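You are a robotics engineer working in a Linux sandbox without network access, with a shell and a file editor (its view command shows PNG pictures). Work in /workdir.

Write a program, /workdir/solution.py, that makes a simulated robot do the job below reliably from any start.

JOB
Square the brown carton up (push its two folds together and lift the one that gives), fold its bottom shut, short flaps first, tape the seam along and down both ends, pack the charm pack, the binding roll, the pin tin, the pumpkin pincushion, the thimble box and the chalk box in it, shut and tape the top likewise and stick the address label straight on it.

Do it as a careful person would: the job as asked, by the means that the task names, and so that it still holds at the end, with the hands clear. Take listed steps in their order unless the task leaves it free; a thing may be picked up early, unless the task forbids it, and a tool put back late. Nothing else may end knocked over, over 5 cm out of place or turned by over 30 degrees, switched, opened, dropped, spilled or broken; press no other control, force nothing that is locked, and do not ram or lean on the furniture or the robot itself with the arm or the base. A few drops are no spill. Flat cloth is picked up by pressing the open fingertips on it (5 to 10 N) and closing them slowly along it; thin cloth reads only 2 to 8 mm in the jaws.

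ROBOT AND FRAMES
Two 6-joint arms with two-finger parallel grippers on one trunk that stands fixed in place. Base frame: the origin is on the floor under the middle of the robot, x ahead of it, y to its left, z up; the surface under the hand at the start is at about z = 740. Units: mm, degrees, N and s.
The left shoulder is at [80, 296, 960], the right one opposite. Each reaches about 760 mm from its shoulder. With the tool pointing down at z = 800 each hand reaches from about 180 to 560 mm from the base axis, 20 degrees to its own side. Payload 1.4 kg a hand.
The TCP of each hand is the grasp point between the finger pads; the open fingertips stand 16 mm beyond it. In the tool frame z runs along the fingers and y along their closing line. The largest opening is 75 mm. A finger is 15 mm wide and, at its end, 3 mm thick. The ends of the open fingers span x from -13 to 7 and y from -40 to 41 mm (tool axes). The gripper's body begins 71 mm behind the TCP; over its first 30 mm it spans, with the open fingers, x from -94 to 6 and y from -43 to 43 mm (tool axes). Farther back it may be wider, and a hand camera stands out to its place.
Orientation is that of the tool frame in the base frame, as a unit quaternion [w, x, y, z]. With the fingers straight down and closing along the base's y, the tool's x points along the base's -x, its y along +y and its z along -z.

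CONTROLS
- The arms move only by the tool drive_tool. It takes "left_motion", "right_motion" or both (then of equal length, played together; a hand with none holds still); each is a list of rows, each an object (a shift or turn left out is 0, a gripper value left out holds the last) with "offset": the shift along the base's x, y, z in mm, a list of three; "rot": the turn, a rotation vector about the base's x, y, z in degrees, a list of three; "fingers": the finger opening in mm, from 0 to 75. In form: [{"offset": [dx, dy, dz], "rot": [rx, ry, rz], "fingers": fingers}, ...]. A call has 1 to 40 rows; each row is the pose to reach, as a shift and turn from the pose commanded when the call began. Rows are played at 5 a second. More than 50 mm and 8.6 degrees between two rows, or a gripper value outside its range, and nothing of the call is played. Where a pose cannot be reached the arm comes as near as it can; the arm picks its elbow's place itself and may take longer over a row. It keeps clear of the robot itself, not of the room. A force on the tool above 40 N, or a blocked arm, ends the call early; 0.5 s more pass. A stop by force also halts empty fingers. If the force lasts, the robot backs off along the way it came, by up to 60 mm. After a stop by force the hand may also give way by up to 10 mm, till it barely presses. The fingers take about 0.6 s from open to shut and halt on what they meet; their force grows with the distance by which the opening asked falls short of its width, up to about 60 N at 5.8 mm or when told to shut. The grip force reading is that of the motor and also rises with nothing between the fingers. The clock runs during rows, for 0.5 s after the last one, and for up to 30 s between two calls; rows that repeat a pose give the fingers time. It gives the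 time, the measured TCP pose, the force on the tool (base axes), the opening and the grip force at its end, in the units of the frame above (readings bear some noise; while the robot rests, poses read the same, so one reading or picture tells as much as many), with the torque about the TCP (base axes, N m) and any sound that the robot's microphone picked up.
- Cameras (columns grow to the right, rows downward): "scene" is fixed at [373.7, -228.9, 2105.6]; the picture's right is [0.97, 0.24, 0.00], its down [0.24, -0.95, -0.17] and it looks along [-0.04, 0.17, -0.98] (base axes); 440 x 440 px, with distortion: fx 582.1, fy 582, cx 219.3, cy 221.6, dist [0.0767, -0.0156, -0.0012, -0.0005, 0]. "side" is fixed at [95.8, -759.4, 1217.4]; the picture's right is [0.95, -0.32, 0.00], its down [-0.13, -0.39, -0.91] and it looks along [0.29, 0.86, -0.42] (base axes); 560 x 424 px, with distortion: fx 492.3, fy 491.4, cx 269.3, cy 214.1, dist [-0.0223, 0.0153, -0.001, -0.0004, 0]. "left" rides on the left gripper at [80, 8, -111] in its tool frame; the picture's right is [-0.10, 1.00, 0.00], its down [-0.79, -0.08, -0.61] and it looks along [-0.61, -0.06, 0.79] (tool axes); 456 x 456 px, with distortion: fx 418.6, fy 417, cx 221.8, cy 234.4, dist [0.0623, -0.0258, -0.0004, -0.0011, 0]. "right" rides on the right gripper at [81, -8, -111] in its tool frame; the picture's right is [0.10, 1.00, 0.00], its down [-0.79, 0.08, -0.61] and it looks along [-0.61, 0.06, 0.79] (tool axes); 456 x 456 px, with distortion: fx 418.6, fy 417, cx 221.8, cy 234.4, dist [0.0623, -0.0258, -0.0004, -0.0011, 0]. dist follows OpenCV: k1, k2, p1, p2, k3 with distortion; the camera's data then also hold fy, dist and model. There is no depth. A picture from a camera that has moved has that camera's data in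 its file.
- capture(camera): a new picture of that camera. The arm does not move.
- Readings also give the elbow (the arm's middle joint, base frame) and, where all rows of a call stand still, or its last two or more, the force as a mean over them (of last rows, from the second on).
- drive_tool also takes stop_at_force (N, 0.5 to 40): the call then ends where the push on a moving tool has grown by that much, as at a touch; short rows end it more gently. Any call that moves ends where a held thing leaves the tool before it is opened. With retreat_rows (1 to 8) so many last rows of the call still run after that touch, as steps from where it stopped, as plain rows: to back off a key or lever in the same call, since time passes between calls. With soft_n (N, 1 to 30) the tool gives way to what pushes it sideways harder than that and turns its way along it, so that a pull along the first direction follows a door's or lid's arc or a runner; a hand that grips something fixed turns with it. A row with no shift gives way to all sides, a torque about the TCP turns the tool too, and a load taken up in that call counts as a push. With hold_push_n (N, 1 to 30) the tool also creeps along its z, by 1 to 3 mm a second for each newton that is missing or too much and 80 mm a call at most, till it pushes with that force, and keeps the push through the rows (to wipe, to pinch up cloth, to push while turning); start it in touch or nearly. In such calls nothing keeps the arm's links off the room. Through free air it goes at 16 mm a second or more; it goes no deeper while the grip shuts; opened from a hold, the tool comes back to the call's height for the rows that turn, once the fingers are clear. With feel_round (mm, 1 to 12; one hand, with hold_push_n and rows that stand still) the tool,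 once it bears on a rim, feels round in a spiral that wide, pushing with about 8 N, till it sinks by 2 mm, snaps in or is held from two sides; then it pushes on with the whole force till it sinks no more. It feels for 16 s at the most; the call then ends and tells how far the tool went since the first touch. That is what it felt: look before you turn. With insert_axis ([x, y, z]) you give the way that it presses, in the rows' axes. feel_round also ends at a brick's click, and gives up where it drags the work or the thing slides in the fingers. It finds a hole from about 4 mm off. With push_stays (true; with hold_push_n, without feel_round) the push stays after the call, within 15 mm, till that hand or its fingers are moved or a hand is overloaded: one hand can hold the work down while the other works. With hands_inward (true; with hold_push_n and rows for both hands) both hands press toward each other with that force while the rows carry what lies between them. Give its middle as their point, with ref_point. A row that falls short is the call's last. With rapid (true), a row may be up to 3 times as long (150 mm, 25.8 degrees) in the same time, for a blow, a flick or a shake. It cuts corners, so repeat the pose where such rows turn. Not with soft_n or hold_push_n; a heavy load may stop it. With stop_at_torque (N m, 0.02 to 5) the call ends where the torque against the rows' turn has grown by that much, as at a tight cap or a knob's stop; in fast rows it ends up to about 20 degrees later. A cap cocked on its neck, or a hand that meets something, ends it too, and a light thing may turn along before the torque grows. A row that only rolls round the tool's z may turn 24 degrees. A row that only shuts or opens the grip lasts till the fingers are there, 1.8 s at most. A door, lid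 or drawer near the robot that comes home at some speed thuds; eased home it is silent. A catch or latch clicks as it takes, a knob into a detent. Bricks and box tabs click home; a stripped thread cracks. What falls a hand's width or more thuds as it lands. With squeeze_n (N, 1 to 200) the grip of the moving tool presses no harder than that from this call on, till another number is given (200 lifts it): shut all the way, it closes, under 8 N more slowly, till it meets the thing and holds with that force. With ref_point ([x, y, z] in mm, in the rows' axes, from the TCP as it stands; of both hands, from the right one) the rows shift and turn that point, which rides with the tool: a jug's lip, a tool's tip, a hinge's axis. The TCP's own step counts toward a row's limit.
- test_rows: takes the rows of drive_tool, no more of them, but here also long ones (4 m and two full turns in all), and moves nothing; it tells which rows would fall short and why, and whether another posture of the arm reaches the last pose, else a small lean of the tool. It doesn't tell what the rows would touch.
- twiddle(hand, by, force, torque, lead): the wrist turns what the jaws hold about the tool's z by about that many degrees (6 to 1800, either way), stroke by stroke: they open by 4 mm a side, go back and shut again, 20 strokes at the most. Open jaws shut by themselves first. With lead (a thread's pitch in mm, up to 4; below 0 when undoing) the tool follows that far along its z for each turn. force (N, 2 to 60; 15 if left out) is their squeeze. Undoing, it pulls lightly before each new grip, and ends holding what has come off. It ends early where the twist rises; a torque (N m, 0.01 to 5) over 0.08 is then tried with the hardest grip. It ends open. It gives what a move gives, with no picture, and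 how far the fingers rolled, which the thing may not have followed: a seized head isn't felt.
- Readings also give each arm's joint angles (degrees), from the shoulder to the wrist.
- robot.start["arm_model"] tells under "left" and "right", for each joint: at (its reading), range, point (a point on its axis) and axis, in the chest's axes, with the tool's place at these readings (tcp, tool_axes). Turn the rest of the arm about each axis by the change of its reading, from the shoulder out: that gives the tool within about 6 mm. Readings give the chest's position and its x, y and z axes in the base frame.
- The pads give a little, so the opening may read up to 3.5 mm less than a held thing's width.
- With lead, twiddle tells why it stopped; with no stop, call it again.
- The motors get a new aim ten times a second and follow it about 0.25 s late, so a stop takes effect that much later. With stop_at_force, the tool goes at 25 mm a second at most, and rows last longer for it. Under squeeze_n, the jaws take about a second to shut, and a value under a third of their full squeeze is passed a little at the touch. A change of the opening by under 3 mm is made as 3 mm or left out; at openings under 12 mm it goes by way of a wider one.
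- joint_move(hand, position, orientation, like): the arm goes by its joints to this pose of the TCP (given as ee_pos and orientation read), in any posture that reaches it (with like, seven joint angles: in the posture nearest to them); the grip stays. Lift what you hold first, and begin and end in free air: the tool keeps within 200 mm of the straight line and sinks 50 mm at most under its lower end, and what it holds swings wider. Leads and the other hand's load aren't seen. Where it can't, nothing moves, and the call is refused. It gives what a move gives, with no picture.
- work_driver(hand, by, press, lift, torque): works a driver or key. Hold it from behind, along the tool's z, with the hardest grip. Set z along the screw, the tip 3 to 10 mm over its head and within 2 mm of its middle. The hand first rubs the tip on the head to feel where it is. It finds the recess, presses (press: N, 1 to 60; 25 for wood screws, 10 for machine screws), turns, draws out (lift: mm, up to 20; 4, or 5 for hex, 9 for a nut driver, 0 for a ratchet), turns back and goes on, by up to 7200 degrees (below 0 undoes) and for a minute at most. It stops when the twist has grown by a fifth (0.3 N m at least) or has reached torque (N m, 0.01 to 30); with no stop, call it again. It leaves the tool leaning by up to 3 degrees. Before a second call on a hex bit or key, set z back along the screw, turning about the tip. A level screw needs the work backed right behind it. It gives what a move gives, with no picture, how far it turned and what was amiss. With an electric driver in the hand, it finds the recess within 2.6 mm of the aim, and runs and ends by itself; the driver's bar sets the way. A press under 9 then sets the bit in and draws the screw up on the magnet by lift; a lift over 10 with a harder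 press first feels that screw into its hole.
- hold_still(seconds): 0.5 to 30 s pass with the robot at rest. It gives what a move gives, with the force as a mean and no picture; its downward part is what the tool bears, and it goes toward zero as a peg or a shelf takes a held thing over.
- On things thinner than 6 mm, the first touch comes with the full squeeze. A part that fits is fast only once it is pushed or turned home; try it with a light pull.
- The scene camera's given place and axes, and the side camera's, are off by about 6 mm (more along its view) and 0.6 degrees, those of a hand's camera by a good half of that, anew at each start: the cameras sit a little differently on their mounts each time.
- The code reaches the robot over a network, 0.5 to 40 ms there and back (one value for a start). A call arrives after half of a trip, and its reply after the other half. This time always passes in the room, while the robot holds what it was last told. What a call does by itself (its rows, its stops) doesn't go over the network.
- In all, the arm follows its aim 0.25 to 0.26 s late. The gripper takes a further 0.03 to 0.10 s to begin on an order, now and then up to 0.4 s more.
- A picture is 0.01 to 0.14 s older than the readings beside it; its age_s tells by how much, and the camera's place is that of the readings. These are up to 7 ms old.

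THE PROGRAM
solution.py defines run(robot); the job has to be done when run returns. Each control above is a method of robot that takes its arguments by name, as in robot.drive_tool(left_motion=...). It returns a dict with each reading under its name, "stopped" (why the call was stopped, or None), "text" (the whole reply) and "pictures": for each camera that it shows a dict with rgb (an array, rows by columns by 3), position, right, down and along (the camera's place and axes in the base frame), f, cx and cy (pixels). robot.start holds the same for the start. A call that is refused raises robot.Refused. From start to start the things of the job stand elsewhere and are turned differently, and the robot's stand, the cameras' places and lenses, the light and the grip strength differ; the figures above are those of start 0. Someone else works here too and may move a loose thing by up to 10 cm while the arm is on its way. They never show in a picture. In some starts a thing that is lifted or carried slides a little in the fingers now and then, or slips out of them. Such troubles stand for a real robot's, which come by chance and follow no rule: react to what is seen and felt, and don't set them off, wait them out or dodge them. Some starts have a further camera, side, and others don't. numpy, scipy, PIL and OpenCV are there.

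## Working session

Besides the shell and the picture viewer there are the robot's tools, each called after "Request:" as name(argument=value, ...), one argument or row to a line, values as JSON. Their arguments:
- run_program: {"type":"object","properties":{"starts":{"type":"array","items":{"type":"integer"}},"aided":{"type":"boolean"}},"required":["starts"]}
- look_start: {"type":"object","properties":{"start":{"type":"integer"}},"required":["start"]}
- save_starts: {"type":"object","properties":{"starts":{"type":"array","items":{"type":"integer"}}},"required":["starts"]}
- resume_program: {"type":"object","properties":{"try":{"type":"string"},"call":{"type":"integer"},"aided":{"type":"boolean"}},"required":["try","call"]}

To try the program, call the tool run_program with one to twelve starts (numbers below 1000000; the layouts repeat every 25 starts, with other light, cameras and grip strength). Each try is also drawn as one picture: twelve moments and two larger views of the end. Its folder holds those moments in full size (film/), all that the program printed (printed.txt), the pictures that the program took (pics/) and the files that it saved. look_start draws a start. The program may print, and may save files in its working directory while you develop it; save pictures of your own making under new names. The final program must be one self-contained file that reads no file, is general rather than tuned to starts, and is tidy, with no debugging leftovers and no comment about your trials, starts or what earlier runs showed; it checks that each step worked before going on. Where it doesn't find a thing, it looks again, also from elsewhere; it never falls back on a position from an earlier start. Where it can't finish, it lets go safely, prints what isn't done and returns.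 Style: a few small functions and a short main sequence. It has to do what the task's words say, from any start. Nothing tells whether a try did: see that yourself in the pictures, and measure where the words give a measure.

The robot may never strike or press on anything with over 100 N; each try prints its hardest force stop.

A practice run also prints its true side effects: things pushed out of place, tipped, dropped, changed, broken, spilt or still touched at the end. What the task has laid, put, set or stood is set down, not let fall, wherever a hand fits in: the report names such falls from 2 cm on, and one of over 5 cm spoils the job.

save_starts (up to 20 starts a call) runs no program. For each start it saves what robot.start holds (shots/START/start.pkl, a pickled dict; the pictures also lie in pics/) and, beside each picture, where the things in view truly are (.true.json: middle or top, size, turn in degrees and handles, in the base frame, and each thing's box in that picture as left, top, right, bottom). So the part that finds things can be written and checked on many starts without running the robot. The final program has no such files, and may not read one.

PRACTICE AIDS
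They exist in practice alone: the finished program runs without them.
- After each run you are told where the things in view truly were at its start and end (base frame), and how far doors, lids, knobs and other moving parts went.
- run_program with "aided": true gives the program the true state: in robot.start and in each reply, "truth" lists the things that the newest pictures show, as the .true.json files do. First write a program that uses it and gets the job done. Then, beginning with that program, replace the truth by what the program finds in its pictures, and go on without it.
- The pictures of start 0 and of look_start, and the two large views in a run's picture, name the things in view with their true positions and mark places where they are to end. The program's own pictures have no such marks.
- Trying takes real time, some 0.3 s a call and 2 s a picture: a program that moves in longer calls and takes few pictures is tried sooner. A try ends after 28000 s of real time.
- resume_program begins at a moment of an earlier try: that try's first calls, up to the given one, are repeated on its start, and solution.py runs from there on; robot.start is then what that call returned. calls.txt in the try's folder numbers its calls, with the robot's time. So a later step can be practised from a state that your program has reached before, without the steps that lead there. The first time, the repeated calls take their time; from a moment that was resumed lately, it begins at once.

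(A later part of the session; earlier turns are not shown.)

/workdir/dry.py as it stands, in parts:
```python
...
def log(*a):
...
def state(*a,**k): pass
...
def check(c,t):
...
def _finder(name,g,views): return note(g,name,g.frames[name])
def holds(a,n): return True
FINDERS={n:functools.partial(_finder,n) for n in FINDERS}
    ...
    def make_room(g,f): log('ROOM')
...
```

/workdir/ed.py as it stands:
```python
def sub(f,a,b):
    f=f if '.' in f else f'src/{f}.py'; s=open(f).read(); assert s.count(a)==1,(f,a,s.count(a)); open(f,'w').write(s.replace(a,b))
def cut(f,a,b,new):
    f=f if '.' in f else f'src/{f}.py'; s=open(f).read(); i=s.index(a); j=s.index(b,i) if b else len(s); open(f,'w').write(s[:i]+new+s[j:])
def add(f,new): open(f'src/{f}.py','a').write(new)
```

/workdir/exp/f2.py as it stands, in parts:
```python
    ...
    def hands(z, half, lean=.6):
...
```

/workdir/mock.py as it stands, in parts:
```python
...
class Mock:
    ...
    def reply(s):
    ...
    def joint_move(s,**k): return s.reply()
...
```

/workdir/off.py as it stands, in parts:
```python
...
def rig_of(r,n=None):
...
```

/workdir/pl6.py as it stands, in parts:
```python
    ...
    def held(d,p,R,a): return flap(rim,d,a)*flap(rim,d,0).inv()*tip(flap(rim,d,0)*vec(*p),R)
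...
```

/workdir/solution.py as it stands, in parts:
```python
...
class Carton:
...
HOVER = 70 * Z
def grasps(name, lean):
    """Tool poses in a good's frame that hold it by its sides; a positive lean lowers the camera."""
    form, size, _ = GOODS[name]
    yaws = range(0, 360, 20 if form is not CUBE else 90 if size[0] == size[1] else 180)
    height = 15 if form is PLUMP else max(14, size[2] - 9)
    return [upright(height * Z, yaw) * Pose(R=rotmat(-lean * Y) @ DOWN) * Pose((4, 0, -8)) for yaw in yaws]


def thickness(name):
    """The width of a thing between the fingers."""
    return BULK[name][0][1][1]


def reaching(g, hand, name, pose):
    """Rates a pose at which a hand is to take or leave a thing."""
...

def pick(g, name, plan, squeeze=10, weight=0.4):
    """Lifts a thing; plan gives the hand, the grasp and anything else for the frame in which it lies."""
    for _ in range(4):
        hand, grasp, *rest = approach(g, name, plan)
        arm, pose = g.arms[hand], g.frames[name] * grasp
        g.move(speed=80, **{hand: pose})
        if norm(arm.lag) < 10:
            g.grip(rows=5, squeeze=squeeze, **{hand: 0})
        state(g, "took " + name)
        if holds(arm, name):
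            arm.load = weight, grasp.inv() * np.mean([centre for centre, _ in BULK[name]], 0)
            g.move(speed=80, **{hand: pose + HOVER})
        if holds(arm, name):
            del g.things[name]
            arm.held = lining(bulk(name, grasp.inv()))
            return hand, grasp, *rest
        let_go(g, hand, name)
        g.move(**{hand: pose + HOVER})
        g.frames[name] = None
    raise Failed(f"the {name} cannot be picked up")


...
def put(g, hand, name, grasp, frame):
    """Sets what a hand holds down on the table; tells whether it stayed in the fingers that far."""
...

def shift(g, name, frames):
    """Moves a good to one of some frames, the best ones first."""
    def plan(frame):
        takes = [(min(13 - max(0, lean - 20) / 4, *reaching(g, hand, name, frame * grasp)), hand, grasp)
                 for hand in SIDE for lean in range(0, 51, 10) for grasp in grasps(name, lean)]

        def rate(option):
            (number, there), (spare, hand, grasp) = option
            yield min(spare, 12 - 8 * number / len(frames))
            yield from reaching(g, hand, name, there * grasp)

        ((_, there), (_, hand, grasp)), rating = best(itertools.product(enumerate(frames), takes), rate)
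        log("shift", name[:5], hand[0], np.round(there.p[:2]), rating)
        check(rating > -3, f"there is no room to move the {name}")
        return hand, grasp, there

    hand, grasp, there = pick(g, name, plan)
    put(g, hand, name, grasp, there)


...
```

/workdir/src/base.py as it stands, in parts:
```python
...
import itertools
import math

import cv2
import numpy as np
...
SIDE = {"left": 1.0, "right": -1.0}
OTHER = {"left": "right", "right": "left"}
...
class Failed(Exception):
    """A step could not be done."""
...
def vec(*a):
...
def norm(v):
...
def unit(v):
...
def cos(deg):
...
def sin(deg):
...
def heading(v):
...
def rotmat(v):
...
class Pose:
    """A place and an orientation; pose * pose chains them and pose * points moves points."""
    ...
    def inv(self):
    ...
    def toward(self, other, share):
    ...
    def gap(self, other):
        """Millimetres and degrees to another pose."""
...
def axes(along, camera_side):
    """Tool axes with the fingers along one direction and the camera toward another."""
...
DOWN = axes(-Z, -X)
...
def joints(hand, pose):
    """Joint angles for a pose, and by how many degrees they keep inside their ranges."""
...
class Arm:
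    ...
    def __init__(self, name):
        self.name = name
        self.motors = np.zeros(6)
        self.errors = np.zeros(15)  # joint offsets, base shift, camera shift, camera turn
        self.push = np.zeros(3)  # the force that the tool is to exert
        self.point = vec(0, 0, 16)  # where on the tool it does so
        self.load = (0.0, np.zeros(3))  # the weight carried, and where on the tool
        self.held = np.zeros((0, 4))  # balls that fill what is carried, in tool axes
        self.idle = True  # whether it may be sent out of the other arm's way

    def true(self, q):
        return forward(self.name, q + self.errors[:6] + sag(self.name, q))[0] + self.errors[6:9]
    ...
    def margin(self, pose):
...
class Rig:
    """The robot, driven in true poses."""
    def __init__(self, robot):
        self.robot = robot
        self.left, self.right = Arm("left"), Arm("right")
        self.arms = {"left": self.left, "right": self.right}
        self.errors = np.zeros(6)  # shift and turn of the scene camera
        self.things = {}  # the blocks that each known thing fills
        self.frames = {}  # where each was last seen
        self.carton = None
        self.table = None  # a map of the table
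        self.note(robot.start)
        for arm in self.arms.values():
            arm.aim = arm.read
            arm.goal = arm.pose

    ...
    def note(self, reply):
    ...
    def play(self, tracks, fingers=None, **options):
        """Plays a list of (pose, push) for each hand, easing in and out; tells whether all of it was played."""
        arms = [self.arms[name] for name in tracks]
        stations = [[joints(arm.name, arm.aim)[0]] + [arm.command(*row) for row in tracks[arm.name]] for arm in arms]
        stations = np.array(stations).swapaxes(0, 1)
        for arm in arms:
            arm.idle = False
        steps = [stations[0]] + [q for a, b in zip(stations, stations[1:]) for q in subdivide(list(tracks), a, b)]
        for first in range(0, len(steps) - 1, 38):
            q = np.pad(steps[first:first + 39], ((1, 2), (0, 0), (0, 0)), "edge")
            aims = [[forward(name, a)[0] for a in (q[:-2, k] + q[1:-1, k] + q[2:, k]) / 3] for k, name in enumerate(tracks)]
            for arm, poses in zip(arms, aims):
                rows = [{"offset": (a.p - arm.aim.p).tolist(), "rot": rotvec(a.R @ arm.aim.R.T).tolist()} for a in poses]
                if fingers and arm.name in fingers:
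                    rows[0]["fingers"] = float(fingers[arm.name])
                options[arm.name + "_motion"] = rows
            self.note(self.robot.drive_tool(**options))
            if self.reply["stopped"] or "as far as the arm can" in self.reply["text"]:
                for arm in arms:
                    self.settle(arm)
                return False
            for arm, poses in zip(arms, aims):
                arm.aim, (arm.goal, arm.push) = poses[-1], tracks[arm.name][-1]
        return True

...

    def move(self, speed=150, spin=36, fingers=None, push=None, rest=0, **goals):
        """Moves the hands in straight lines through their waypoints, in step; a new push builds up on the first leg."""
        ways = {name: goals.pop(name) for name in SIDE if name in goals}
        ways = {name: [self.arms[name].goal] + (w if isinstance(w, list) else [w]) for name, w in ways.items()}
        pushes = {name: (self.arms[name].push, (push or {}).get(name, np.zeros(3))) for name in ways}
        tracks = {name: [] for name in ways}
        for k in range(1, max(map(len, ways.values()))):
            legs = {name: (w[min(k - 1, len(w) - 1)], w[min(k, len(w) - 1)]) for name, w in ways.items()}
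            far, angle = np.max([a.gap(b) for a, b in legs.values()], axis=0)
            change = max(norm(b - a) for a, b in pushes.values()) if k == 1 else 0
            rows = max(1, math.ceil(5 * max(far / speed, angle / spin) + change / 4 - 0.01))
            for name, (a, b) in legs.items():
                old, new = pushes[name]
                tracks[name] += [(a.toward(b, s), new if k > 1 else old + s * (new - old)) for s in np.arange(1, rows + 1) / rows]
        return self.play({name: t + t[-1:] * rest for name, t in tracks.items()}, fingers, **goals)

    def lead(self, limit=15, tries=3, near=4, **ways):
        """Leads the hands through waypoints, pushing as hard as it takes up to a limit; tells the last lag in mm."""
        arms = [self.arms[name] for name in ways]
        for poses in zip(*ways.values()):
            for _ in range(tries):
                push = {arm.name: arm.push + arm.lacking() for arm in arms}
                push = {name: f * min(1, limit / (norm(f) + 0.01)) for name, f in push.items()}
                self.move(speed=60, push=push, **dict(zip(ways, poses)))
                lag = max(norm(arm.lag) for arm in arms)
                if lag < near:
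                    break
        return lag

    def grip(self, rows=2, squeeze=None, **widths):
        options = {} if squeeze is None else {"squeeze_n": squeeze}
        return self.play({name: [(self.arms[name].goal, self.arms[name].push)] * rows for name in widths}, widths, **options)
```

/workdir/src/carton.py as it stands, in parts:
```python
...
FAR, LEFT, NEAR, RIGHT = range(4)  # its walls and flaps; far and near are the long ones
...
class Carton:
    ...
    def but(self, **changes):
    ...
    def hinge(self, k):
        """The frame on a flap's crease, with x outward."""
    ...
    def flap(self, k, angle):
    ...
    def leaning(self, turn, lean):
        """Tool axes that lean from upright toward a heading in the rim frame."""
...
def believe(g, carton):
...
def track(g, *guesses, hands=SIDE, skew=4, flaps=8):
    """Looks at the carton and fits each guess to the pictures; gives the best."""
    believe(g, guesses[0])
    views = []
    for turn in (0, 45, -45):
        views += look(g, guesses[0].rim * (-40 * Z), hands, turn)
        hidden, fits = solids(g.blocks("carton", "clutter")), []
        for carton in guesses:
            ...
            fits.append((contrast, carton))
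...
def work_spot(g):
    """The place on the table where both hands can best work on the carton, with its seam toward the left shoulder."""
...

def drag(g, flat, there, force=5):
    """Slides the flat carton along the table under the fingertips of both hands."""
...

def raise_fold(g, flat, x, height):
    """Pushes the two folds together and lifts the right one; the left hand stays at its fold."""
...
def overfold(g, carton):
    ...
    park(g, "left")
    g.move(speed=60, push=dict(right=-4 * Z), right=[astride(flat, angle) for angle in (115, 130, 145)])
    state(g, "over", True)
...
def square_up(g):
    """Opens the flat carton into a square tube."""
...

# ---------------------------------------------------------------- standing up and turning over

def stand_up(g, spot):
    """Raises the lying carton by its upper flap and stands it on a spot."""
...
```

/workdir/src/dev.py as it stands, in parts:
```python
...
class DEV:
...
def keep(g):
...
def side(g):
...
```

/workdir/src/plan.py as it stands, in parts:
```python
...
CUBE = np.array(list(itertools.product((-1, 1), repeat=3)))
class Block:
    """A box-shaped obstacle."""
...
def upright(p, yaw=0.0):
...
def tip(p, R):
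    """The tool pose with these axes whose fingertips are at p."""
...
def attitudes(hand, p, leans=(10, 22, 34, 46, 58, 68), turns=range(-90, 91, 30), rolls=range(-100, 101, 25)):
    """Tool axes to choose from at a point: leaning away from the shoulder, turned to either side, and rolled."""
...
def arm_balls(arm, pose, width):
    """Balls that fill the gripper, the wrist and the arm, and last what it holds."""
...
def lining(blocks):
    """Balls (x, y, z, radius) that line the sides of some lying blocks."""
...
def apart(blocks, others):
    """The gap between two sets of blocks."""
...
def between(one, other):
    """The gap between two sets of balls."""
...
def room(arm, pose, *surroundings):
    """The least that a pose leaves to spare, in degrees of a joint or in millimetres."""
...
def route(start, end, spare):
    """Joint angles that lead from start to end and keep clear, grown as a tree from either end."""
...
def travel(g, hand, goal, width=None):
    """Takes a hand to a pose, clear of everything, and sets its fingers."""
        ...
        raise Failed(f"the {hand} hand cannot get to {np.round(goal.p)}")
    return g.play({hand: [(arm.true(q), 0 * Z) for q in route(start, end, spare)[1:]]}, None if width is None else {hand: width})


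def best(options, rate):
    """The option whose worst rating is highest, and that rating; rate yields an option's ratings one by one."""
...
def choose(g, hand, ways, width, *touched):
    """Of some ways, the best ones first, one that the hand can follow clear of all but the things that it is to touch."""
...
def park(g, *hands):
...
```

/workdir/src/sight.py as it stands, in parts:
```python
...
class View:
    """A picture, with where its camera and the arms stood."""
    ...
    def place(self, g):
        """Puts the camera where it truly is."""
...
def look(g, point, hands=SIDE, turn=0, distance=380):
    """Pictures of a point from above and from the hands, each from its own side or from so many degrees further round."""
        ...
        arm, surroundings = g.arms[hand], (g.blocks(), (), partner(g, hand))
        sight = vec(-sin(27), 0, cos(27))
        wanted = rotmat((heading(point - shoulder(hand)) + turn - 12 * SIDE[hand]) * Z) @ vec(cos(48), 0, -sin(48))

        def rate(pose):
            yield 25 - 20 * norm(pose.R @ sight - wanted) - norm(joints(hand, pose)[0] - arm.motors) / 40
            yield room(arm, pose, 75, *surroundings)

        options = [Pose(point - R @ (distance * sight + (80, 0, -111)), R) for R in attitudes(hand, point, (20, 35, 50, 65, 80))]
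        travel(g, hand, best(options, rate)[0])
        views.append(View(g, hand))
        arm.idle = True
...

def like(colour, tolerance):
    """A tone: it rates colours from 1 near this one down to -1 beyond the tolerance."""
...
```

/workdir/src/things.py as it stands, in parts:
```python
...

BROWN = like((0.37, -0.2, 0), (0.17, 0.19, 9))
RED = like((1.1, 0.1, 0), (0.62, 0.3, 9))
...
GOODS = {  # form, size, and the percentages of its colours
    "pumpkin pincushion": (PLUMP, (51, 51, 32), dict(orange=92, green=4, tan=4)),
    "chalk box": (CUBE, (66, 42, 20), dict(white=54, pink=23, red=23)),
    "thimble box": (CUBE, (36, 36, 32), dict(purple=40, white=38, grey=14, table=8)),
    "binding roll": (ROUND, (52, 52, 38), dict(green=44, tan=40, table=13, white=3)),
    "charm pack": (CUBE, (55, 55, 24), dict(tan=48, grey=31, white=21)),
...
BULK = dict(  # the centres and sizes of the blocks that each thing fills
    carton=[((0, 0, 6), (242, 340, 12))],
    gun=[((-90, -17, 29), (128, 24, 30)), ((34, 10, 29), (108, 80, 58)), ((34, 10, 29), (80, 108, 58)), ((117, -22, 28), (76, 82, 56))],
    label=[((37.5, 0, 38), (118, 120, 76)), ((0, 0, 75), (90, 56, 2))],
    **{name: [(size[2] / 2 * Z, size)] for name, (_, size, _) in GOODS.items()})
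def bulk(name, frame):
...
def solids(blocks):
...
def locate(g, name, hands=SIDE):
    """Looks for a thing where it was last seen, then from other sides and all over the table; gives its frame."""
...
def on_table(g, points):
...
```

```bash
cd /workdir && python3 - <<'E'
from ed import *
sub('things','BROWN = like((0.37, -0.2, 0), (0.17, 0.19, 9))','BROWN = like([(0.36, -0.16, 0), (0.53, -0.46, -1.8)], [(0.16, 0.2, 9), (0.24, 0.4, 1.2)])')
cut('sight','def like(','GRID =','''def like(samples, tolerances):
    """A tone: it rates colours from 1 near any of the samples down to -1 beyond their tolerances."""
    samples, tolerances = np.float32([samples, tolerances]).reshape(2, -1, 1, 1, 3)
    return lambda colours: np.clip(2.5 * (1 - np.linalg.norm((colours - samples) / tolerances, axis=3).min(0)), -1, 1)


''')
sub('sight','travel(g, hand, best(options, rate)[0])','travel(g, hand, best(options, rate)[0], None if len(arm.held) else 75)')
sub('sight','sight = vec(-sin(27), 0, cos(27))','sight = vec(-sin(30), 0, cos(30))')
sub('carton','look(g, guesses[0].rim * (-40 * Z), hands, turn)','look(g, np.mean(solids(g.things["carton"]), (0, 1)), hands, turn, 450)')
cut('carton','def drag','def raise_fold','''def drag(g, flat, there, force=8):
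    """Slides the flat carton along the table under the open fingertips of both hands."""
    ways = {}
    for hand, s in SIDE.items():
        tracks = [[flat.toward(there, share) * vec(x, s * y, 11 - s) for share in np.linspace(0, 1, 6)] for y in (110, 70) for x in (-30, -70, 20)]
        options = [[tip(p, attitudes(hand, p, [lean], [turn], [turn])[0]) for p in track]
                   for lean in (15, 25, 0, 35, 45) for turn in (0, 30, -30) for track in tracks]
        ways[hand] = choose(g, hand, options, 50, "carton")
        travel(g, hand, ways[hand][0] + 40 * Z, 50)
    g.move(speed=80, **{hand: way[0] for hand, way in ways.items()})
    g.move(push=dict.fromkeys(SIDE, -force * Z), **{hand: way[0] for hand, way in ways.items()})
    g.move(speed=40, push={hand: force * (0.45 * unit(way[-1].p - way[-2].p) - Z) for hand, way in ways.items()}, **ways)
    state(g, "dragged")
    g.move(speed=80, **{hand: [g.arms[hand].pose, way[-1] + 60 * Z] for hand, way in ways.items()})
    g.left.idle = g.right.idle = True


''')
sub('carton','(115, 130, 145)','(115, 130, 139)')
sub('carton','''# ---------------------------------------------------------------- standing up''','''# ---------------------------------------------------------------- folding the flaps

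def take_flap(g, hand, k, along, R):
    """Grips an upright flap; gives the hand's pose for any angle of it."""
    carton = g.carton
    grasp = carton.flap(k, 0).inv() * tip(carton.flap(k, 0) * vec(0, along, 48), R)
    pose = carton.flap(k, 0) * grasp
    travel(g, hand, pose * Pose(-50 * Z), 45)
    g.move(speed=80, **{hand: pose})
    g.grip(rows=4, squeeze=25, **{hand: 0})
    state(g, "flap")
    check(1 < g.arms[hand].width < 6, "the flap is not in the fingers")
    return lambda angle: carton.flap(k, angle) * grasp


def bend(g, hand, held, start, most, rest):
    """Bends a gripped flap in, eases it back to where it stays by itself, and lets go."""
    g.play({hand: [(held(angle), -3.5 * Z) for angle in range(start, most + 1, 5)] + [(held(angle), -Z) for angle in range(most, rest - 1, -5)]})
    state(g, "bent")
    g.move(**{name: arm.pose for name, arm in g.arms.items()})
    g.grip(**{hand: 28})
    g.move(speed=80, **{hand: g.arms[hand].goal * Pose(-55 * Z)})


def crease_short_flaps(g):
    """Bends both short flaps part of the way in, where they brace the carton square."""
    for k in (LEFT, RIGHT):
        bend(g, "right", take_flap(g, "right", k, 3 * (2 - k), g.carton.leaning(g.carton.skew, 30)), 0, 60, 25)
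        believe(g, g.carton.but(flaps=(0, 26, 0, 26 * (k == RIGHT))))
    track(g, g.carton.but(skew=g.carton.skew / 2))


def press_short_flaps(g):
    """Pushes both short flaps shut, and leaves the right hand holding them with a finger on each."""
    carton, seam = g.carton, g.carton.rim.R[:, 1]

    def left(angle):
        return tip(carton.flap(LEFT, angle) * vec(6, 0, np.interp(angle, (25, 80), (45, 30))), carton.leaning(-85, 62))

    def right(angle, radius=48):
        return tip(carton.flap(RIGHT, angle) * vec(3, -5, radius) + 38 * seam, carton.leaning(0, 30))

    travel(g, "left", left(-15) + 10 * Z, 0)
    travel(g, "right", right(0) + 45 * Z, 75)
    g.move(speed=80, left=[left(0), left(25)], right=[right(0), right(25)])
    g.right.point = vec(0, -37, 16)
    g.lead(left=map(left, (42, 60, 80)), right=map(right, (42, 60, 80)))
    state(g, "a80")
    g.lead(near=2, left=[left(98)])
    g.lead(near=2, right=[right(80, 62)])
    g.right.point = vec(0, 0, 16)
    g.lead(near=2, right=[right(90, 63)])
    g.move(left=left(98) + (40 * seam + 20 * Z))
    lag = g.lead(near=2, right=[right(90, 63)])
    state(g, "held", True)
    check(lag < 8, "the short flaps do not go down")
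    believe(g, carton.but(flaps=(0, 90, 0, 90)))


def fold_long_flaps(g):
    """Folds the far flap in with the left hand until it keeps the short ones down, and then the near one with the right."""
    carton = g.carton

    def near(angle):
        radius, lean = (np.interp(angle, (0, 90), ends) for ends in ((56, 42), (58, 40)))
        return tip(carton.flap(NEAR, angle) * vec(4, -55, radius), carton.leaning(28, lean))

    far = take_flap(g, "left", FAR, 72, carton.leaning(-90, 58))
    g.play(dict(left=[(far(angle), -4 * Z) for angle in range(0, 43, 6)]))
    g.left.point = far(0).inv() * (carton.hinge(FAR) * (72 * Y))
    g.move(push=dict(left=-12 * Z), left=far(42))
    g.move(speed=80, right=g.right.goal + carton.rim.R @ (0, -15, 95))
    state(g, "out", True)
    believe(g, carton.but(flaps=(45, 90, 0, 90)))
    travel(g, "right", near(-25), 0)
    g.move(speed=80, right=near(0))
    lag = g.lead(right=map(near, (15, 30, 50, 70, 90)), left=[far(46)] * 5)
    state(g, "n90", True)
    check(lag < 15, "the long flaps do not go down")
    g.play(dict(left=[(far(angle), -4 * Z) for angle in range(46, 71, 6)]))
    g.move(speed=60, push=dict(left=-4 * Z), left=[far(70)] * 3, right=[near(70), near(45), near(35)])
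    g.move(right=[near(35) + 50 * Z, near(35) + carton.rim.R @ (-20, -100, 60)])
    g.left.point, g.right.idle = vec(0, 0, 16), True
    bend(g, "left", far, 70, 70, 35)


def fold_shut(g):
    """Folds the flaps at the rim in, the short ones first; they spring back part of the way."""
    crease_short_flaps(g)
    press_short_flaps(g)
    fold_long_flaps(g)
    flaps = track(g, g.carton.but(skew=0, flaps=(36, 85, 45, 85))).flaps
    check(min(flaps[::2]) > 20 and min(flaps[1::2]) > 65, "the flaps do not stay folded")


# ---------------------------------------------------------------- standing up''')
sub('goods','''    form, size, _ = GOODS[name]
    yaws =''','''    if name == "gun":
        return [Pose((-75, -17, 30), rotmat(-lean / 2 * Y) @ DOWN)]
    form, size, _ = GOODS[name]
    yaws =''')
sub('goods','''def pick(g, name, plan, squeeze=10, weight=0.4):
    """Lifts a thing; plan gives the hand, the grasp and anything else for the frame in which it lies."""
''','''def pick(g, name, plan):
    """Lifts a thing; plan gives the hand, the grasp and anything else for the frame in which it lies."""
    squeeze, weight = (10, 0.4) if name in GOODS else (200, 4.3)
''')
open('src/tape.py','w').write('''

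# ---------------------------------------------------------------- taping

TAPING = Pose((-52, -17, 30), axes(vec(sin(10), 0, -cos(10)), X))  # the grasp of the gun, with the camera over its roll
ROLLER = vec(141, -50, 29)


def heard(g, sound):
    return re.search(rf"\\b{sound}\\b", g.reply["text"]) is not None


def work_space(spot):
    """The room that the carton takes as it is stood up and turned over."""
    return [Block(spot * Pose((20, 0, 40)), (270, 260, 80))]


def turn_gun(g):
    """Lays the gun down beside the carton, turned so that the right hand can grasp it for taping."""
    gun, blocks = g.frames["gun"] or locate(g, "gun"), g.blocks("gun") + work_space(g.spot)
    frames = [upright(gun.p + (x, y, 0), yaw) for x in range(-160, 81, 20) for y in range(-100, 101, 20) for yaw in range(0, 121, 8)]

    def rate(frame):
        yield 14 - np.dot(gun.gap(frame), (1 / 40, 1 / 60))
        yield g.right.margin(frame * TAPING) - 3
        yield 50 * on_table(g, frame * vec((-50, 0, 0), (30, 70, 0), (30, -60, 0))) - 30
        yield apart(bulk("gun", frame), blocks)
        yield from reaching(g, "right", "gun", frame * TAPING)

    frame, rating = best(frames, rate)
    log("rest", np.round(frame.p - gun.p)[:2], heading(frame.R[:, 0]), rating)
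    check(rating > -3, "there is no room to turn the gun")
    shift(g, "gun", [frame])


def take_gun(g):
    for _ in range(3):
        gun = g.frames["gun"] or locate(g, "gun")
        if min(reaching(g, "right", "gun", gun * TAPING)) > 0:
            return pick(g, "gun", lambda frame: ("right", TAPING))
        turn_gun(g)
    raise Failed("the gun cannot be grasped for taping")


def rolling(rim, along, height, turn):
    """The right hand with the gun's roller at a place in the seam's plane; a positive turn lets the handle trail."""
    R = rotmat(turn * X) @ np.column_stack([-Z, -Y, -X])
    return rim * Pose((0, along, height), R) * Pose(-ROLLER) * TAPING


def roll(g, stations, ahead=0, down=0, speed=40):
    """Takes the roller through some stations with a push along the seam and one downward; tells whether tape came off."""
    rim = g.carton.rim
    g.move(speed=speed, spin=25, push=dict(right=rim.R @ (0, ahead, -down)), right=[rolling(rim, *station) for station in stations])
    log("roll", stations[-1], np.round(rim.inv() * (g.right.pose * g.right.point)), np.round(g.right.force @ rim.R))
    return heard(g, "rip")


def bear_down(g, ahead=0):
    g.move(push=dict(left=g.carton.rim.R @ (0, ahead, -17)), left=g.left.goal)


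def lift_off(g):
    g.move(left=[g.left.goal, g.left.goal + g.carton.rim.R @ (0, 15, 30)])
    g.left.idle = True


def hold_seam(g):
    """Presses both long flaps shut with the left hand, near its end of the seam."""
    def pose(height):
        return tip(g.carton.rim * vec(0, 72, height), g.carton.leaning(-88, 50))

    travel(g, "left", pose(75), 75)
    g.move(left=pose(42))
    lag = g.lead(limit=25, near=3, left=map(pose, (30, 15, 3)))
    g.grip(left=28)
    bear_down(g)
    state(g, "seam held", True)
    check(lag < 15, "the long flaps do not shut")
    believe(g, g.carton.but(flaps=(90,) * 4))


def hold_aside(g):
    """Holds the carton down on the far side of the seam, clear of the gun's way over its left end."""
    rim, blocks = g.carton.rim, g.things["carton"]
    way = [arm_balls(g.right, rolling(rim, *station), 22) for station in ((60, 14, -58), (115, 14, -58), (113, -55, -58), (120, -55, -35))]
    way = [np.concatenate(column) for column in zip(*way)]
    options = [tip(rim * vec(55, 72, 3), R) for R in attitudes("left", rim.p, (20, 32, 44, 56, 68), range(-90, 16, 15))]
    pose, rating = best(options, lambda pose: [room(g.left, pose, 0, (), blocks), between([a[16:] for a in arm_balls(g.left, pose, 0)], way)])
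    log("aside", pose.R[:, 2] @ rim.R * 10, rating)
    travel(g, "left", pose * Pose(-25 * Z) + 10 * Z, 0)
    g.move(speed=50, left=pose)
    bear_down(g)


def lay_tape(g):
    """Rolls tape up the right end of the carton, along the seam and down the left end, and cuts it."""
    travel(g, "right", rolling(g.carton.rim, -150, -20, 42))
    roll(g, [(-120, -44, 42)], speed=60)
    bear_down(g, -3)
    stuck = [roll(g, [(-114, -44, 42), (-114, -2, 42)], ahead=7, speed=25)]
    state(g, "wall", True)
    roll(g, [(-115, -2, 42), (-114, 10, 42), (-104, 17, 36), (-93, 16, 30)])
    bear_down(g)
    stuck.append(roll(g, [(-93, 14, 30), (10, 14, 10)], down=7))
    state(g, "mid", True)
    lift_off(g)
    park(g, "left")
    roll(g, [(35, 14, -25), (55, 14, -58)], down=6)
    hold_aside(g)
    stuck.append(roll(g, [(93, 14, -58)], down=7))
    state(g, "end", True)
    roll(g, [(93, 14, -58), (110, 16, -58), (120, 4, -58), (117, -9, -58)])
    bear_down(g, 3)
    stuck.append(roll(g, [(115, -9, -58), (115, -50, -58)], ahead=-6, speed=25))
    state(g, "down", True)
    for turn in (-45, -35, -25, -15):
        roll(g, [(115, -55, turn)], ahead=-5.5)
        if heard(g, "snap"):
            break
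    roll(g, [(116, -55, turn), (145, -45, turn), (145, 50, -50)], speed=60)
    lift_off(g)
    state(g, "taped %s" % stuck, True)
    return all(stuck)


def tape(g):
    """Tapes the folded flaps at the rim shut, and lays the gun down where it was taken from."""
    take_gun(g)
    g.right.point = TAPING.inv() * ROLLER
    track(g, g.carton, hands=["left"], skew=1, flaps=3)
    hold_seam(g)
    stuck = lay_tape(g)
    g.right.point = vec(0, 0, 16)
    park(g, "left")
    put(g, "right", "gun", TAPING, g.frames["gun"])
    flaps = track(g, g.carton, skew=1).flaps
    check(stuck and min(flaps) > 75, "the tape does not hold")
''')
sub('base','import math\n','import math\nimport re\n')
sub('base','        self.carton = None\n','        self.carton = None\n        self.spot = None  # the frame on the table in which the carton is worked on\n')
E
python3 dry.py 'square_up(g); g.spot=work_spot(g); make_room(g,work_space(g.spot)); stand_up(g,g.spot); fold_shut(g); tape(g)'
```

```text
5 FAILED there is no room to move the thimble box in make_room>shift>pick>approach>plan shift thimb r [244 -36] -8
13 FAILED the right hand cannot get to [ 189. -297. 1002.] in tape>track>look>travel roll (145, 50, -50) [3 142 69] [0 0 0]
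15 FAILED there is no room to move the chalk box in make_room>shift>pick>approach>plan shift chalk r [292 -12] -9
18 FAILED same 
19 FAILED the right hand cannot get to [ 308. -192.  803.] in square_up>drag>travel chose 75 of 90 3
22 FAILED same 
23 FAILED the right hand cannot get to [ 187. -311. 1002.] in tape>track>look>travel roll (145, 50, -50) [4 143 69] [0 0 0]
24 FAILED the right hand cannot get to [ 192. -302. 1002.] in tape>track>look>travel roll (145, 50, -50) [4 143 70] [0 0 0]
low: 0: stand r 50 0 -1 3 | 14: shift pin t l [724 204] -2 | 17: shift chalk r [388 108] 4 | 
max s/calls/pics/cpu [499 226  40  12]
```

```bash
cd /workdir && python3 - <<'E'
from ed import *
cut('sight','        def rate(pose):\n            yield 25','        travel(g, hand, best(options','''        def rate(pose):
            nearer = distance - norm(pose * lens - point)
            yield 25 - 16 * norm(pose.R @ sight - wanted) - nearer / 15 - norm(joints(hand, pose)[0] - arm.motors) / 40
            yield room(arm, pose, 75, *surroundings)

        options = [Pose(point - R @ (far * sight + lens), R) for far in range(distance, 280, -50) for R in attitudes(hand, point, range(20, 96, 15))]
''')
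sub('sight','sight = vec(-sin(30), 0, cos(30))','lens, sight = vec(80, 0, -111), vec(-sin(30), 0, cos(30))')
sub('carton','''        ways[hand] = choose(g, hand, options, 50, "carton")
        travel(g, hand, ways[hand][0] + 40 * Z, 50)
''','''        above, *ways[hand] = choose(g, hand, [[way[0] + 40 * Z] + way for way in options], 50, "carton")
        travel(g, hand, above, 50)
''')
E
cat > /tmp/c.py <<'E'
g.spot=work_spot(g); make_room(g,work_space(g.spot)); square_up(g); stand_up(g,g.spot); fold_shut(g); tape(g)
E
python3 dry.py "$(cat /tmp/c.py)"
```

```text
22 FAILED there is no room to move the chalk box in make_room>shift>pick>approach>plan shift chalk r [556 108] -55
low: 0: stand r 50 0 -1 3 | 14: shift charm l [724 204] 3 | 15: shift chalk r [292 -12] 3 | 19: chose 10 of 90 2 | 
max s/calls/pics/cpu [502 226  40  12]
```

View /workdir/v/a.png

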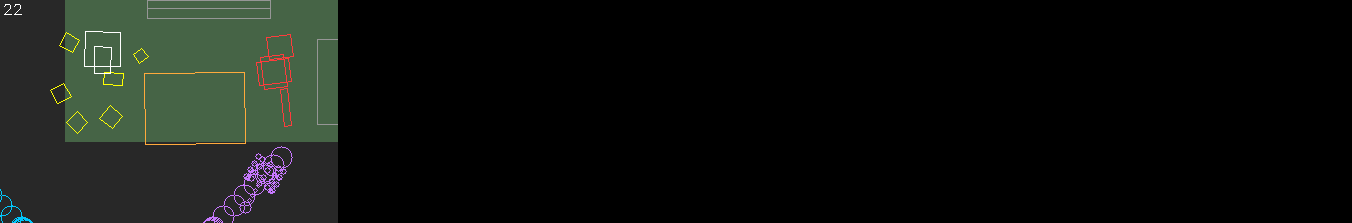

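```bash
cd /workdir && python3 - <<'E'
from ed import *
cut('goods','def thickness','def shift','''def thickness(name, grasp):
    """The width of a thing between the fingers."""
    return BULK[name][0][1][np.abs(grasp.R[:2, 1]).argmax()]


def opening(name, grasp):
    return min(75, thickness(name, grasp) + 26)


def holds(arm, name, grasp):
    return abs(arm.width - thickness(name, grasp) + 2) < 9


def reaching(g, hand, name, frame, grasp):
    """Rates how a hand can take or leave a thing in a frame."""
    return (room(g.arms[hand], frame * grasp + lift, opening(name, grasp), g.blocks(name)) for lift in (0 * Z, HOVER))


def approach(g, name, plan):
    """Brings a hand over a thing, until a look from there shows it still in its place; gives the plan for that place."""
    over = None
    for _ in range(5):
        frame = g.frames[name] or locate(g, name)
        hand, grasp, *rest = plan(frame)
        park(g, OTHER[hand])
        travel(g, hand, frame * grasp + HOVER, opening(name, grasp))
        if over and over.gap(frame)[0] < 15:
            return hand, grasp, *rest
        over, g.frames[name] = frame, FINDERS[name](g, [View(g, "scene"), View(g, hand)])
    raise Failed(f"the {name} does not stay where it is seen")


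def pick(g, name, plan):
    """Lifts a thing; plan gives the hand, the grasp and anything else for the frame in which it lies."""
    squeeze, weight = (10, 0.4) if name in GOODS else (200, 4.3)
    for _ in range(4):
        hand, grasp, *rest = approach(g, name, plan)
        arm, pose = g.arms[hand], g.frames[name] * grasp
        g.move(speed=80, **{hand: pose})
        if norm(arm.lag) < 10:
            g.grip(rows=5, squeeze=squeeze, **{hand: 0})
        state(g, "took " + name)
        if holds(arm, name, grasp):
            arm.load = weight, grasp.inv() * np.mean([centre for centre, _ in BULK[name]], 0)
            g.move(speed=80, **{hand: pose + HOVER})
        if holds(arm, name, grasp):
            del g.things[name]
            arm.held = lining(bulk(name, grasp.inv()))
            return hand, grasp, *rest
        let_go(g, hand, opening(name, grasp))
        g.move(**{hand: pose + HOVER})
        g.frames[name], arm.idle = None, True
    raise Failed(f"the {name} cannot be picked up")


def let_go(g, hand, width):
    arm = g.arms[hand]
    arm.load, arm.held = (0.0, np.zeros(3)), np.zeros((0, 4))
    g.move(**{hand: arm.goal})
    g.grip(**{hand: width})


def put(g, hand, name, grasp, frame):
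    """Sets what a hand holds down on the table; if it is lost on the way, it has to be looked for."""
    travel(g, hand, frame * grasp + HOVER)
    kept = holds(g.arms[hand], name, grasp)
    if kept:
        g.move(speed=70, **{hand: frame * grasp})
    let_go(g, hand, opening(name, grasp))
    g.move(**{hand: frame * grasp + HOVER})
    g.arms[hand].idle = True
    note(g, name, frame)
    if not kept:
        locate(g, name)


''')
sub('goods','''        takes = [(min(13 - max(0, lean - 20) / 4, *reaching(g, hand, name, frame * grasp)), hand, grasp)''','''        takes = [(min(18 - lean / 4, 69 - thickness(name, grasp), *reaching(g, hand, name, frame, grasp)), hand, grasp)''')
sub('goods','reaching(g, hand, name, there * grasp)','reaching(g, hand, name, there, grasp)')
sub('goods','20 if form is not CUBE else 90 if size[0] == size[1] else 180','90 if form is CUBE else 20')
sub('tape','"gun", frame * TAPING)','"gun", frame, TAPING)')
sub('tape','"gun", gun * TAPING)','"gun", gun, TAPING)')
sub('dry.py','def holds(a,n)','def holds(*a)')
E
python3 dry.py "$(cat /tmp/c.py)" 22 2
cat > exp/go <<'E'
#!/bin/bash
# exp/go 'statements' [@RUN_START:CALL]
cd /workdir; cat > exp/cur.py <<F

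def run(robot):
    g = Rig(robot)
    try: $1
    except Failed as e: log('FAILED', e); side(g)
    log('END', DEV.n); keep(g)
F
./mk exp/cur.py $2
E
chmod +x exp/go
exp/go 'g.spot=work_spot(g); track(g,g.carton); fold_shut(g); log("FOLDED",DEV.n); tape(g)' @061_2:201
```

```text
22 FAILED there is no room to move the chalk box in make_room>shift>pick>approach>plan shift chalk l [556 108] -4
low: 
max s/calls/pics/cpu [436 189  31   7]
runs/061_start2
```

Request:
resume_program(
  try="061_start2",
  call=201,
  aided=true,
)

```text
start 2: the program ran to its end; ended at 572 s after 97 calls; force stops 1, the hardest at 41 N; side effects: none; picture: runs/063_start2/film.png
truly, at the start (base frame, mm): brown carton middle [498.0, -199.0, 742.0], turned -112.0 degrees; charm pack middle [481.0, -40.0, 752.0], turned -3.0 degrees; brown carton inside top [457.0, -182.0, 813.0], turned -112.0 degrees; binding roll middle [403.0, 49.0, 759.0], turned 14.0 degrees; pin tin middle [510.0, 64.0, 750.0], turned 35.0 degrees; pumpkin pincushion middle [529.0, 160.0, 756.0], turned -86.0 degrees; thimble box middle [636.0, -56.0, 756.0], turned -116.0 degrees; chalk box middle [632.0, 58.0, 750.0], turned -110.0 degrees; address label middle [722.0, 67.0, 815.0], turned -95.0 degrees; brown carton front bottom flap middle [418.0, -166.0, 742.0], turned to 0.0 degrees (shut 90.0, open 0.0); brown carton left bottom flap middle [433.0, -140.0, 748.0], turned to 0.0 degrees (shut 90.0, open 0.0); brown carton back bottom flap middle [366.0, -296.0, 751.0], turned to 0.0 degrees (shut 90.0, open 0.0); brown carton right bottom flap middle [358.0, -326.0, 744.0], turned to -0.0 degrees (shut 90.0, open 0.0); brown carton left wall middle [510.0, -171.0, 748.0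], turned to 2.0 degrees (shut 90.0, open 0.0); brown carton back wall middle [446.0, -328.0, 751.0], turned to 178.0 degrees (shut 90.0, open 0.0); brown carton left top flap middle [586.0, -202.0, 748.0], turned to 0.0 degrees (shut 90.0, open 0.0)
truly, at the end (base frame, mm): brown carton middle [388.0, -243.0, 861.0], turned -50.0 degrees; charm pack middle [421.0, 168.0, 752.0], turned -1.0 degrees; brown carton inside top [443.0, -197.0, 906.0], turned -50.0 degrees; binding roll middle [403.0, 49.0, 759.0], turned 14.0 degrees; pin tin middle [510.0, 64.0, 750.0], turned 35.0 degrees; pumpkin pincushion middle [529.0, 160.0, 756.0], turned -86.0 degrees; thimble box middle [636.0, -56.0, 756.0], turned -116.0 degrees; chalk box middle [632.0, 58.0, 750.0], turned -110.0 degrees; address label middle [722.0, 67.0, 815.0], turned -95.0 degrees; brown carton front bottom flap middle [388.0, -242.0, 948.0], turned to 0.9 degrees (shut 90.0, open 0.0); brown carton left bottom flap middle [399.0, -147.0, 922.0], turned to 67.5 degrees (shut 90.0, open 0.0); brown carton right bottom flap middle [495.0, -257.0, 934.0], turned to 44.1 degrees (shut 90.0, open 0.0); brown carton back bottom flap middle [501.0, -156.0, 948.0], turned to 0.9 degrees (shut 90.0, open 0.0); brown carton left wall middle [379.0, -121.0, 861.0], turned to 87.3 degrees (shut 90.0, open 0.0); brown carton right wall middle [510.0, -277.0, 861.0], turned to 87.3 degrees (shut 90.0, open 0.0); brown carton back wall middle [502.0, -155.0, 861.0], turned to 92.7 degrees (shut 90.0, open 0.0)
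truly, parts that move: brown carton front bottom flap turns from 90 (shut) to 0 (open) degrees: 0 at the start, -4.1 to 2.1 on the way, 0.9 at the end; brown carton left bottom flap turns from 90 (shut) to 0 (open) degrees: 0 at the start, -0.2 to 113.4 on the way, 67.5 at the end; brown carton back bottom flap turns from 90 (shut) to 0 (open) degrees: 0 at the start, -6.5 to 7 on the way, 0.9 at the end; brown carton right bottom flap turns from 90 (shut) to 0 (open) degrees: -0 at the start, -0 to 69.8 on the way, 44.1 at the end; brown carton left wall turns from 90 (shut) to 0 (open) degrees: 2 at the start, 2 to 135 on the way, 87.3 at the end; brown carton back wall turns from 90 (shut) to 0 (open) degrees: 178 at the start, 45 to 178 on the way, 92.7 at the end; brown carton left top flap turns from 90 (shut) to 0 (open) degrees: 0 at the start, 0 to 2.4 on the way, 2.4 at the end; brown carton back top flap turns from 90 (shut) to 0 (open) degrees: 0 at the start, 0 to 0 on the way, 0 at the end
```

```bash
cd /workdir && ./lg
```

```text
== runs/063_start2/
#209 track [411 -169 861] yaw 31 err [-8 -7.1 0 ] -0.4 skew -11 flaps [-2 2 2 2] ['0.44'] l [312 33 1059] e[2 3 -3] F[1 -1 1] w75 | r [253 -260 1029] e[1 1 0] F[0 0 0] w75 carton[352 -188 861] y-59 t90 BW=99 LW=80 RW=80
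#214 flap r [357 -80 957] e[1 2 1] F[0 0 1] w3 
#215 bent r [365 -100 953] e[2 1 1] F[0 -1 1] w3 
#221 flap r [461 -259 956] e[1 -1 0] F[0 0 -1] w3 
#222 bent r [455 -239 952] e[1 -1 0] F[2 2 2] w3 
#233 track [404 -170 861] yaw 26 err [-8.6 -6.4 0 ] -0.4 skew -8 flaps [-3 19 2 28] ['0.40'] r [252 -260 1028] e[2 2 0] F[0 -1 0] w75 carton[345 -188 861] y-64 t90 BB=-1 BW=96 FB=-1 LB=24 LW=83 RB=25 RW=83
#246 a80 l [366 -111 917] e[-3 -5 -2] F[0 -1 5] w0 | r [415 -202 907] e[-14 16 -12] F[-4 2 2] w74 
#257 held l [352 -73 931] e[0 -1 1] F[1 0 -1] w0 | r [407 -169 912] e[-1 1 1] F[0 0 2] w75 carton[363 -201 861] y-58 t90 BW=92 LB=89 LW=87 RB=44 RW=87
#260 flap l [444 -83 961] e[2 1 1] F[1 0 0] w3 | r [407 -168 912] e[-1 1 1] F[0 -1 2] w75 
#264 out l [445 -85 929] e[3 -1 17] F[-1 3 17] w18 | r [415 -182 1007] e[1 1 1] F[0 1 0] w75 carton[337 -219 858] y-60 t89 BB=6 BW=87 LW=92 RW=92
 #280 drive_tool stopped in row 4 (right hand): the force on the tool passed its limit at 41 N (the readings are from after the stop); the commanded pose is now the measured one ['stopped in row 4 (right hand): the force
#281 n90 l [476 -51 938] e[0 0 0] F[-1 2 2] w18 | r [305 -149 921] e[0 0 0] F[-1 0 1] w0 carton[413 -208 860] y-41 t85 BW=88 FB=2 LB=79 LW=91 RB=46
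#285 bent l [431 -116 995] e[14 -20 44] F[4 -3 4] w8 | r [374 -222 1019] e[15 9 3] F[0 0 0] w0 
#295 track [437 -204 861] yaw 40 err [-7.7 -5.1 0 ] -0.0 skew -3 flaps [2 79 4 47] ['0.42'] l [294 27 1035] e[-4 -2 -17] F[0 0 -1] w75 | r [303 -257 1053] e[17 11 1] F[0 0 -1] w75 carton[388 -243 861] y-50 t90 BW=92 LB=6
FAILED the flaps do not stay folded
END 296
```

```bash
cd /workdir && grep '#280' runs/063_start2/log.txt | cut -c170-700; sed -n 279,283p runs/063_start2/calls.txt | cut -c1-150; cat > /tmp/d.py <<'E'
exec(open('/workdir/off.py').read())
for n in (279,280,281,282,283,284,287,288,290):
    g=rig_of('063_2',n); print(n,[(a.aim.p.round(),(a.read.p-a.aim.p).round(),round(a.read.gap(a.aim)[1])) for a in g.arms.values()])
E
python3 /tmp/d.py | sed 's/array//g; s/\.,/,/g; s/  */ /g'
```

```text
ured one ['stopped in row 4 (right hand): the force on the tool passed its limit at 41 N (the readings are from after the stop); the commanded pose is now the measured one']
279 545.6 s drive_tool
280 546.7 s drive_tool
281 546.8 s capture
282 549.1 s drive_tool
283 551.7 s drive_tool
279 [(([ 318, -139, 905.]), ([119, 78, 62.]), 31), (([ 387, -108, 961.]), ([-59, -34, -25.]), 16)]
280 [(([440, -58, 980.]), ([0, 0, 0.]), 0), (([ 312, -150, 933.]), ([0, 0, 0.]), 0)]
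281 [(([440, -58, 980.]), ([0, 0, 0.]), 0), (([ 312, -150, 933.]), ([0, 0, 0.]), 0)]
282 [(([387, -84, 895.]), ([37, 5, 90.]), 21), (([ 312, -150, 933.]), ([-26, -26, -24.]), 10)]
283 [(([387, -84, 895.]), ([38, 6, 95.]), 22), (([ 340, -134, 965.]), ([-34, -29, -59.]), 15)]
284 [(([387, -84, 895.]), ([ 21, -18, 100.]), 20), (([ 364, -233, 1024.]), ([14, 8, 3.]), 4)]
287 [(([ 429, -103, 1003.]), ([-5, -7, -0.]), 4), (([ 378, -225, 1027.]), ([14, 7, 4.]), 4)]
288 [(([ 394, -64, 1018.]), ([ -2, -3, -12.]), 4), (([ 378, -225, 1027.]), ([15, 7, 2.]), 4)]
290 [(([ 295, 36, 1063.]), ([ -4, -3, -15.]), 5), (([ 378, -225, 1027.]), ([15, 7, 2.]), 4)]
```

```bash
cd /workdir && python3 - <<'E'
from ed import *
sub('base',"""out of the other arm's way
""","""out of the other arm's way
        self.astray = False  # whether a stop has left its aim known only roughly
""")
cut('base','                for arm in arms:\n                    self.settle','    def move(','''                for arm in arms:
                    arm.aim, arm.astray = arm.read, True
                    arm.goal, arm.push = arm.pose, np.zeros(3)
                raise Failed("an arm was stopped")
            for arm, poses in zip(arms, aims):
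                arm.aim, (arm.goal, arm.push) = poses[-1], tracks[arm.name][-1]

    def settle(self, arm):
        """Tells an arm in free air its aim outright, so that rows count from a known pose again."""
        x, y, z, w = Rotation.from_matrix(arm.aim.R).as_quat()
        with contextlib.suppress(self.robot.Refused):
            self.note(self.robot.joint_move(hand=arm.name, position=arm.aim.p.tolist(), orientation=[w, x, y, z]))
            arm.astray = False

''')
sub('base',"easing in and out; tells whether all of it was played.","easing in and out.")
sub('base',"        return self.play({name: t + t[-1:]","        self.play({name: t + t[-1:]")
sub('base',"        return self.play({name: [(self.arms[name].goal","        self.play({name: [(self.arms[name].goal")
sub('base','''                if lag < near:
                    break
        return lag
''','''                if lag < near:
                    break
            check(lag < 14, "something is in a hand's way")

    def relax(self):
        """Ends the pushes of both hands where they stand."""
        self.move(**{name: arm.pose for name, arm in self.arms.items() if not arm.idle})
''')
sub('base',"up to a limit; tells the last lag in mm.","up to a limit.")
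sub('plan','''    return g.play({hand: [(arm.true(q), 0 * Z) for q in route(start, end, spare)[1:]]}, None if width is None else {hand: width})
''','''    g.play({hand: [(arm.true(q), 0 * Z) for q in route(start, end, spare)[1:]]}, None if width is None else {hand: width})
    if arm.astray:
        g.settle(arm)
''')
sub('tape','lag = g.lead(','g.lead(')
sub('tape','    check(lag < 15, "the long flaps do not shut")\n','')
cut('carton','def press_short_flaps','def fold_long','''def press_short_flaps(g):
    """Pushes both short flaps shut, each hand backing the other, and leaves the right one with a finger on each."""
    carton, seam = g.carton, g.carton.rim.R[:, 1]
    _, first, _, second = carton.flaps

    def left(angle):
        return tip(carton.flap(LEFT, angle) * vec(6, 0, np.interp(angle, (25, 80), (42, 30))), carton.leaning(-85, 62))

    def right(angle, radius=46):
        return tip(carton.flap(RIGHT, angle) * vec(3, -5, radius) + 38 * seam, carton.leaning(0, 30))

    travel(g, "left", left(first - 40) + 10 * Z, 0)
    travel(g, "right", right(second - 25) + 45 * Z, 75)
    g.right.point = vec(0, -37, 16)
    g.move(speed=80, left=[left(first - 25), left(first)], right=[right(second, 25) + -12 * seam, right(second, 25)])
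    for angle in np.linspace(first, 98, 5)[1:]:
        g.lead(left=[left(angle)], right=[right(second, 25)])
    state(g, "l98", True)
    g.move(speed=60, right=right(second))
    for angle in np.linspace(second, 82, 4)[1:]:
        g.lead(left=[left(98)], right=[right(angle)])
    state(g, "r82", True)
    g.lead(near=2, right=[right(82, 62)])
    g.right.point = vec(0, 0, 16)
    g.lead(near=2, right=[right(90, 63)])
    g.move(left=[left(90), left(98) + (40 * seam + 25 * Z)])
    g.lead(near=2, right=[right(90, 63)])
    state(g, "held", True)
    believe(g, carton.but(flaps=(carton.flaps[FAR], 90, carton.flaps[NEAR], 90)))


''')
sub('carton','''    g.left.point = far(0).inv()''','''    state(g, "far42", True)
    check(g.left.width < 9, "the long flap jams on the short ones")
    g.left.point = far(0).inv()''')
sub('carton','    lag = g.lead(right=map(near','    g.lead(right=map(near')
sub('carton','    check(lag < 15, "the long flaps do not go down")\n','')
sub('carton','    g.move(**{name: arm.pose for name, arm in g.arms.items()})\n','    g.relax()\n')
E
python3 dry.py "$(cat /tmp/c.py)" 2
exp/go 'press_short_flaps(g); fold_long_flaps(g); track(g, g.carton.but(skew=0, flaps=(36, 85, 45, 85))); log("FOLDED",DEV.n); tape(g)' @063_2:233
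```

```text
low: 
max s/calls/pics/cpu [441 193  31   6]
runs/063_start2
```

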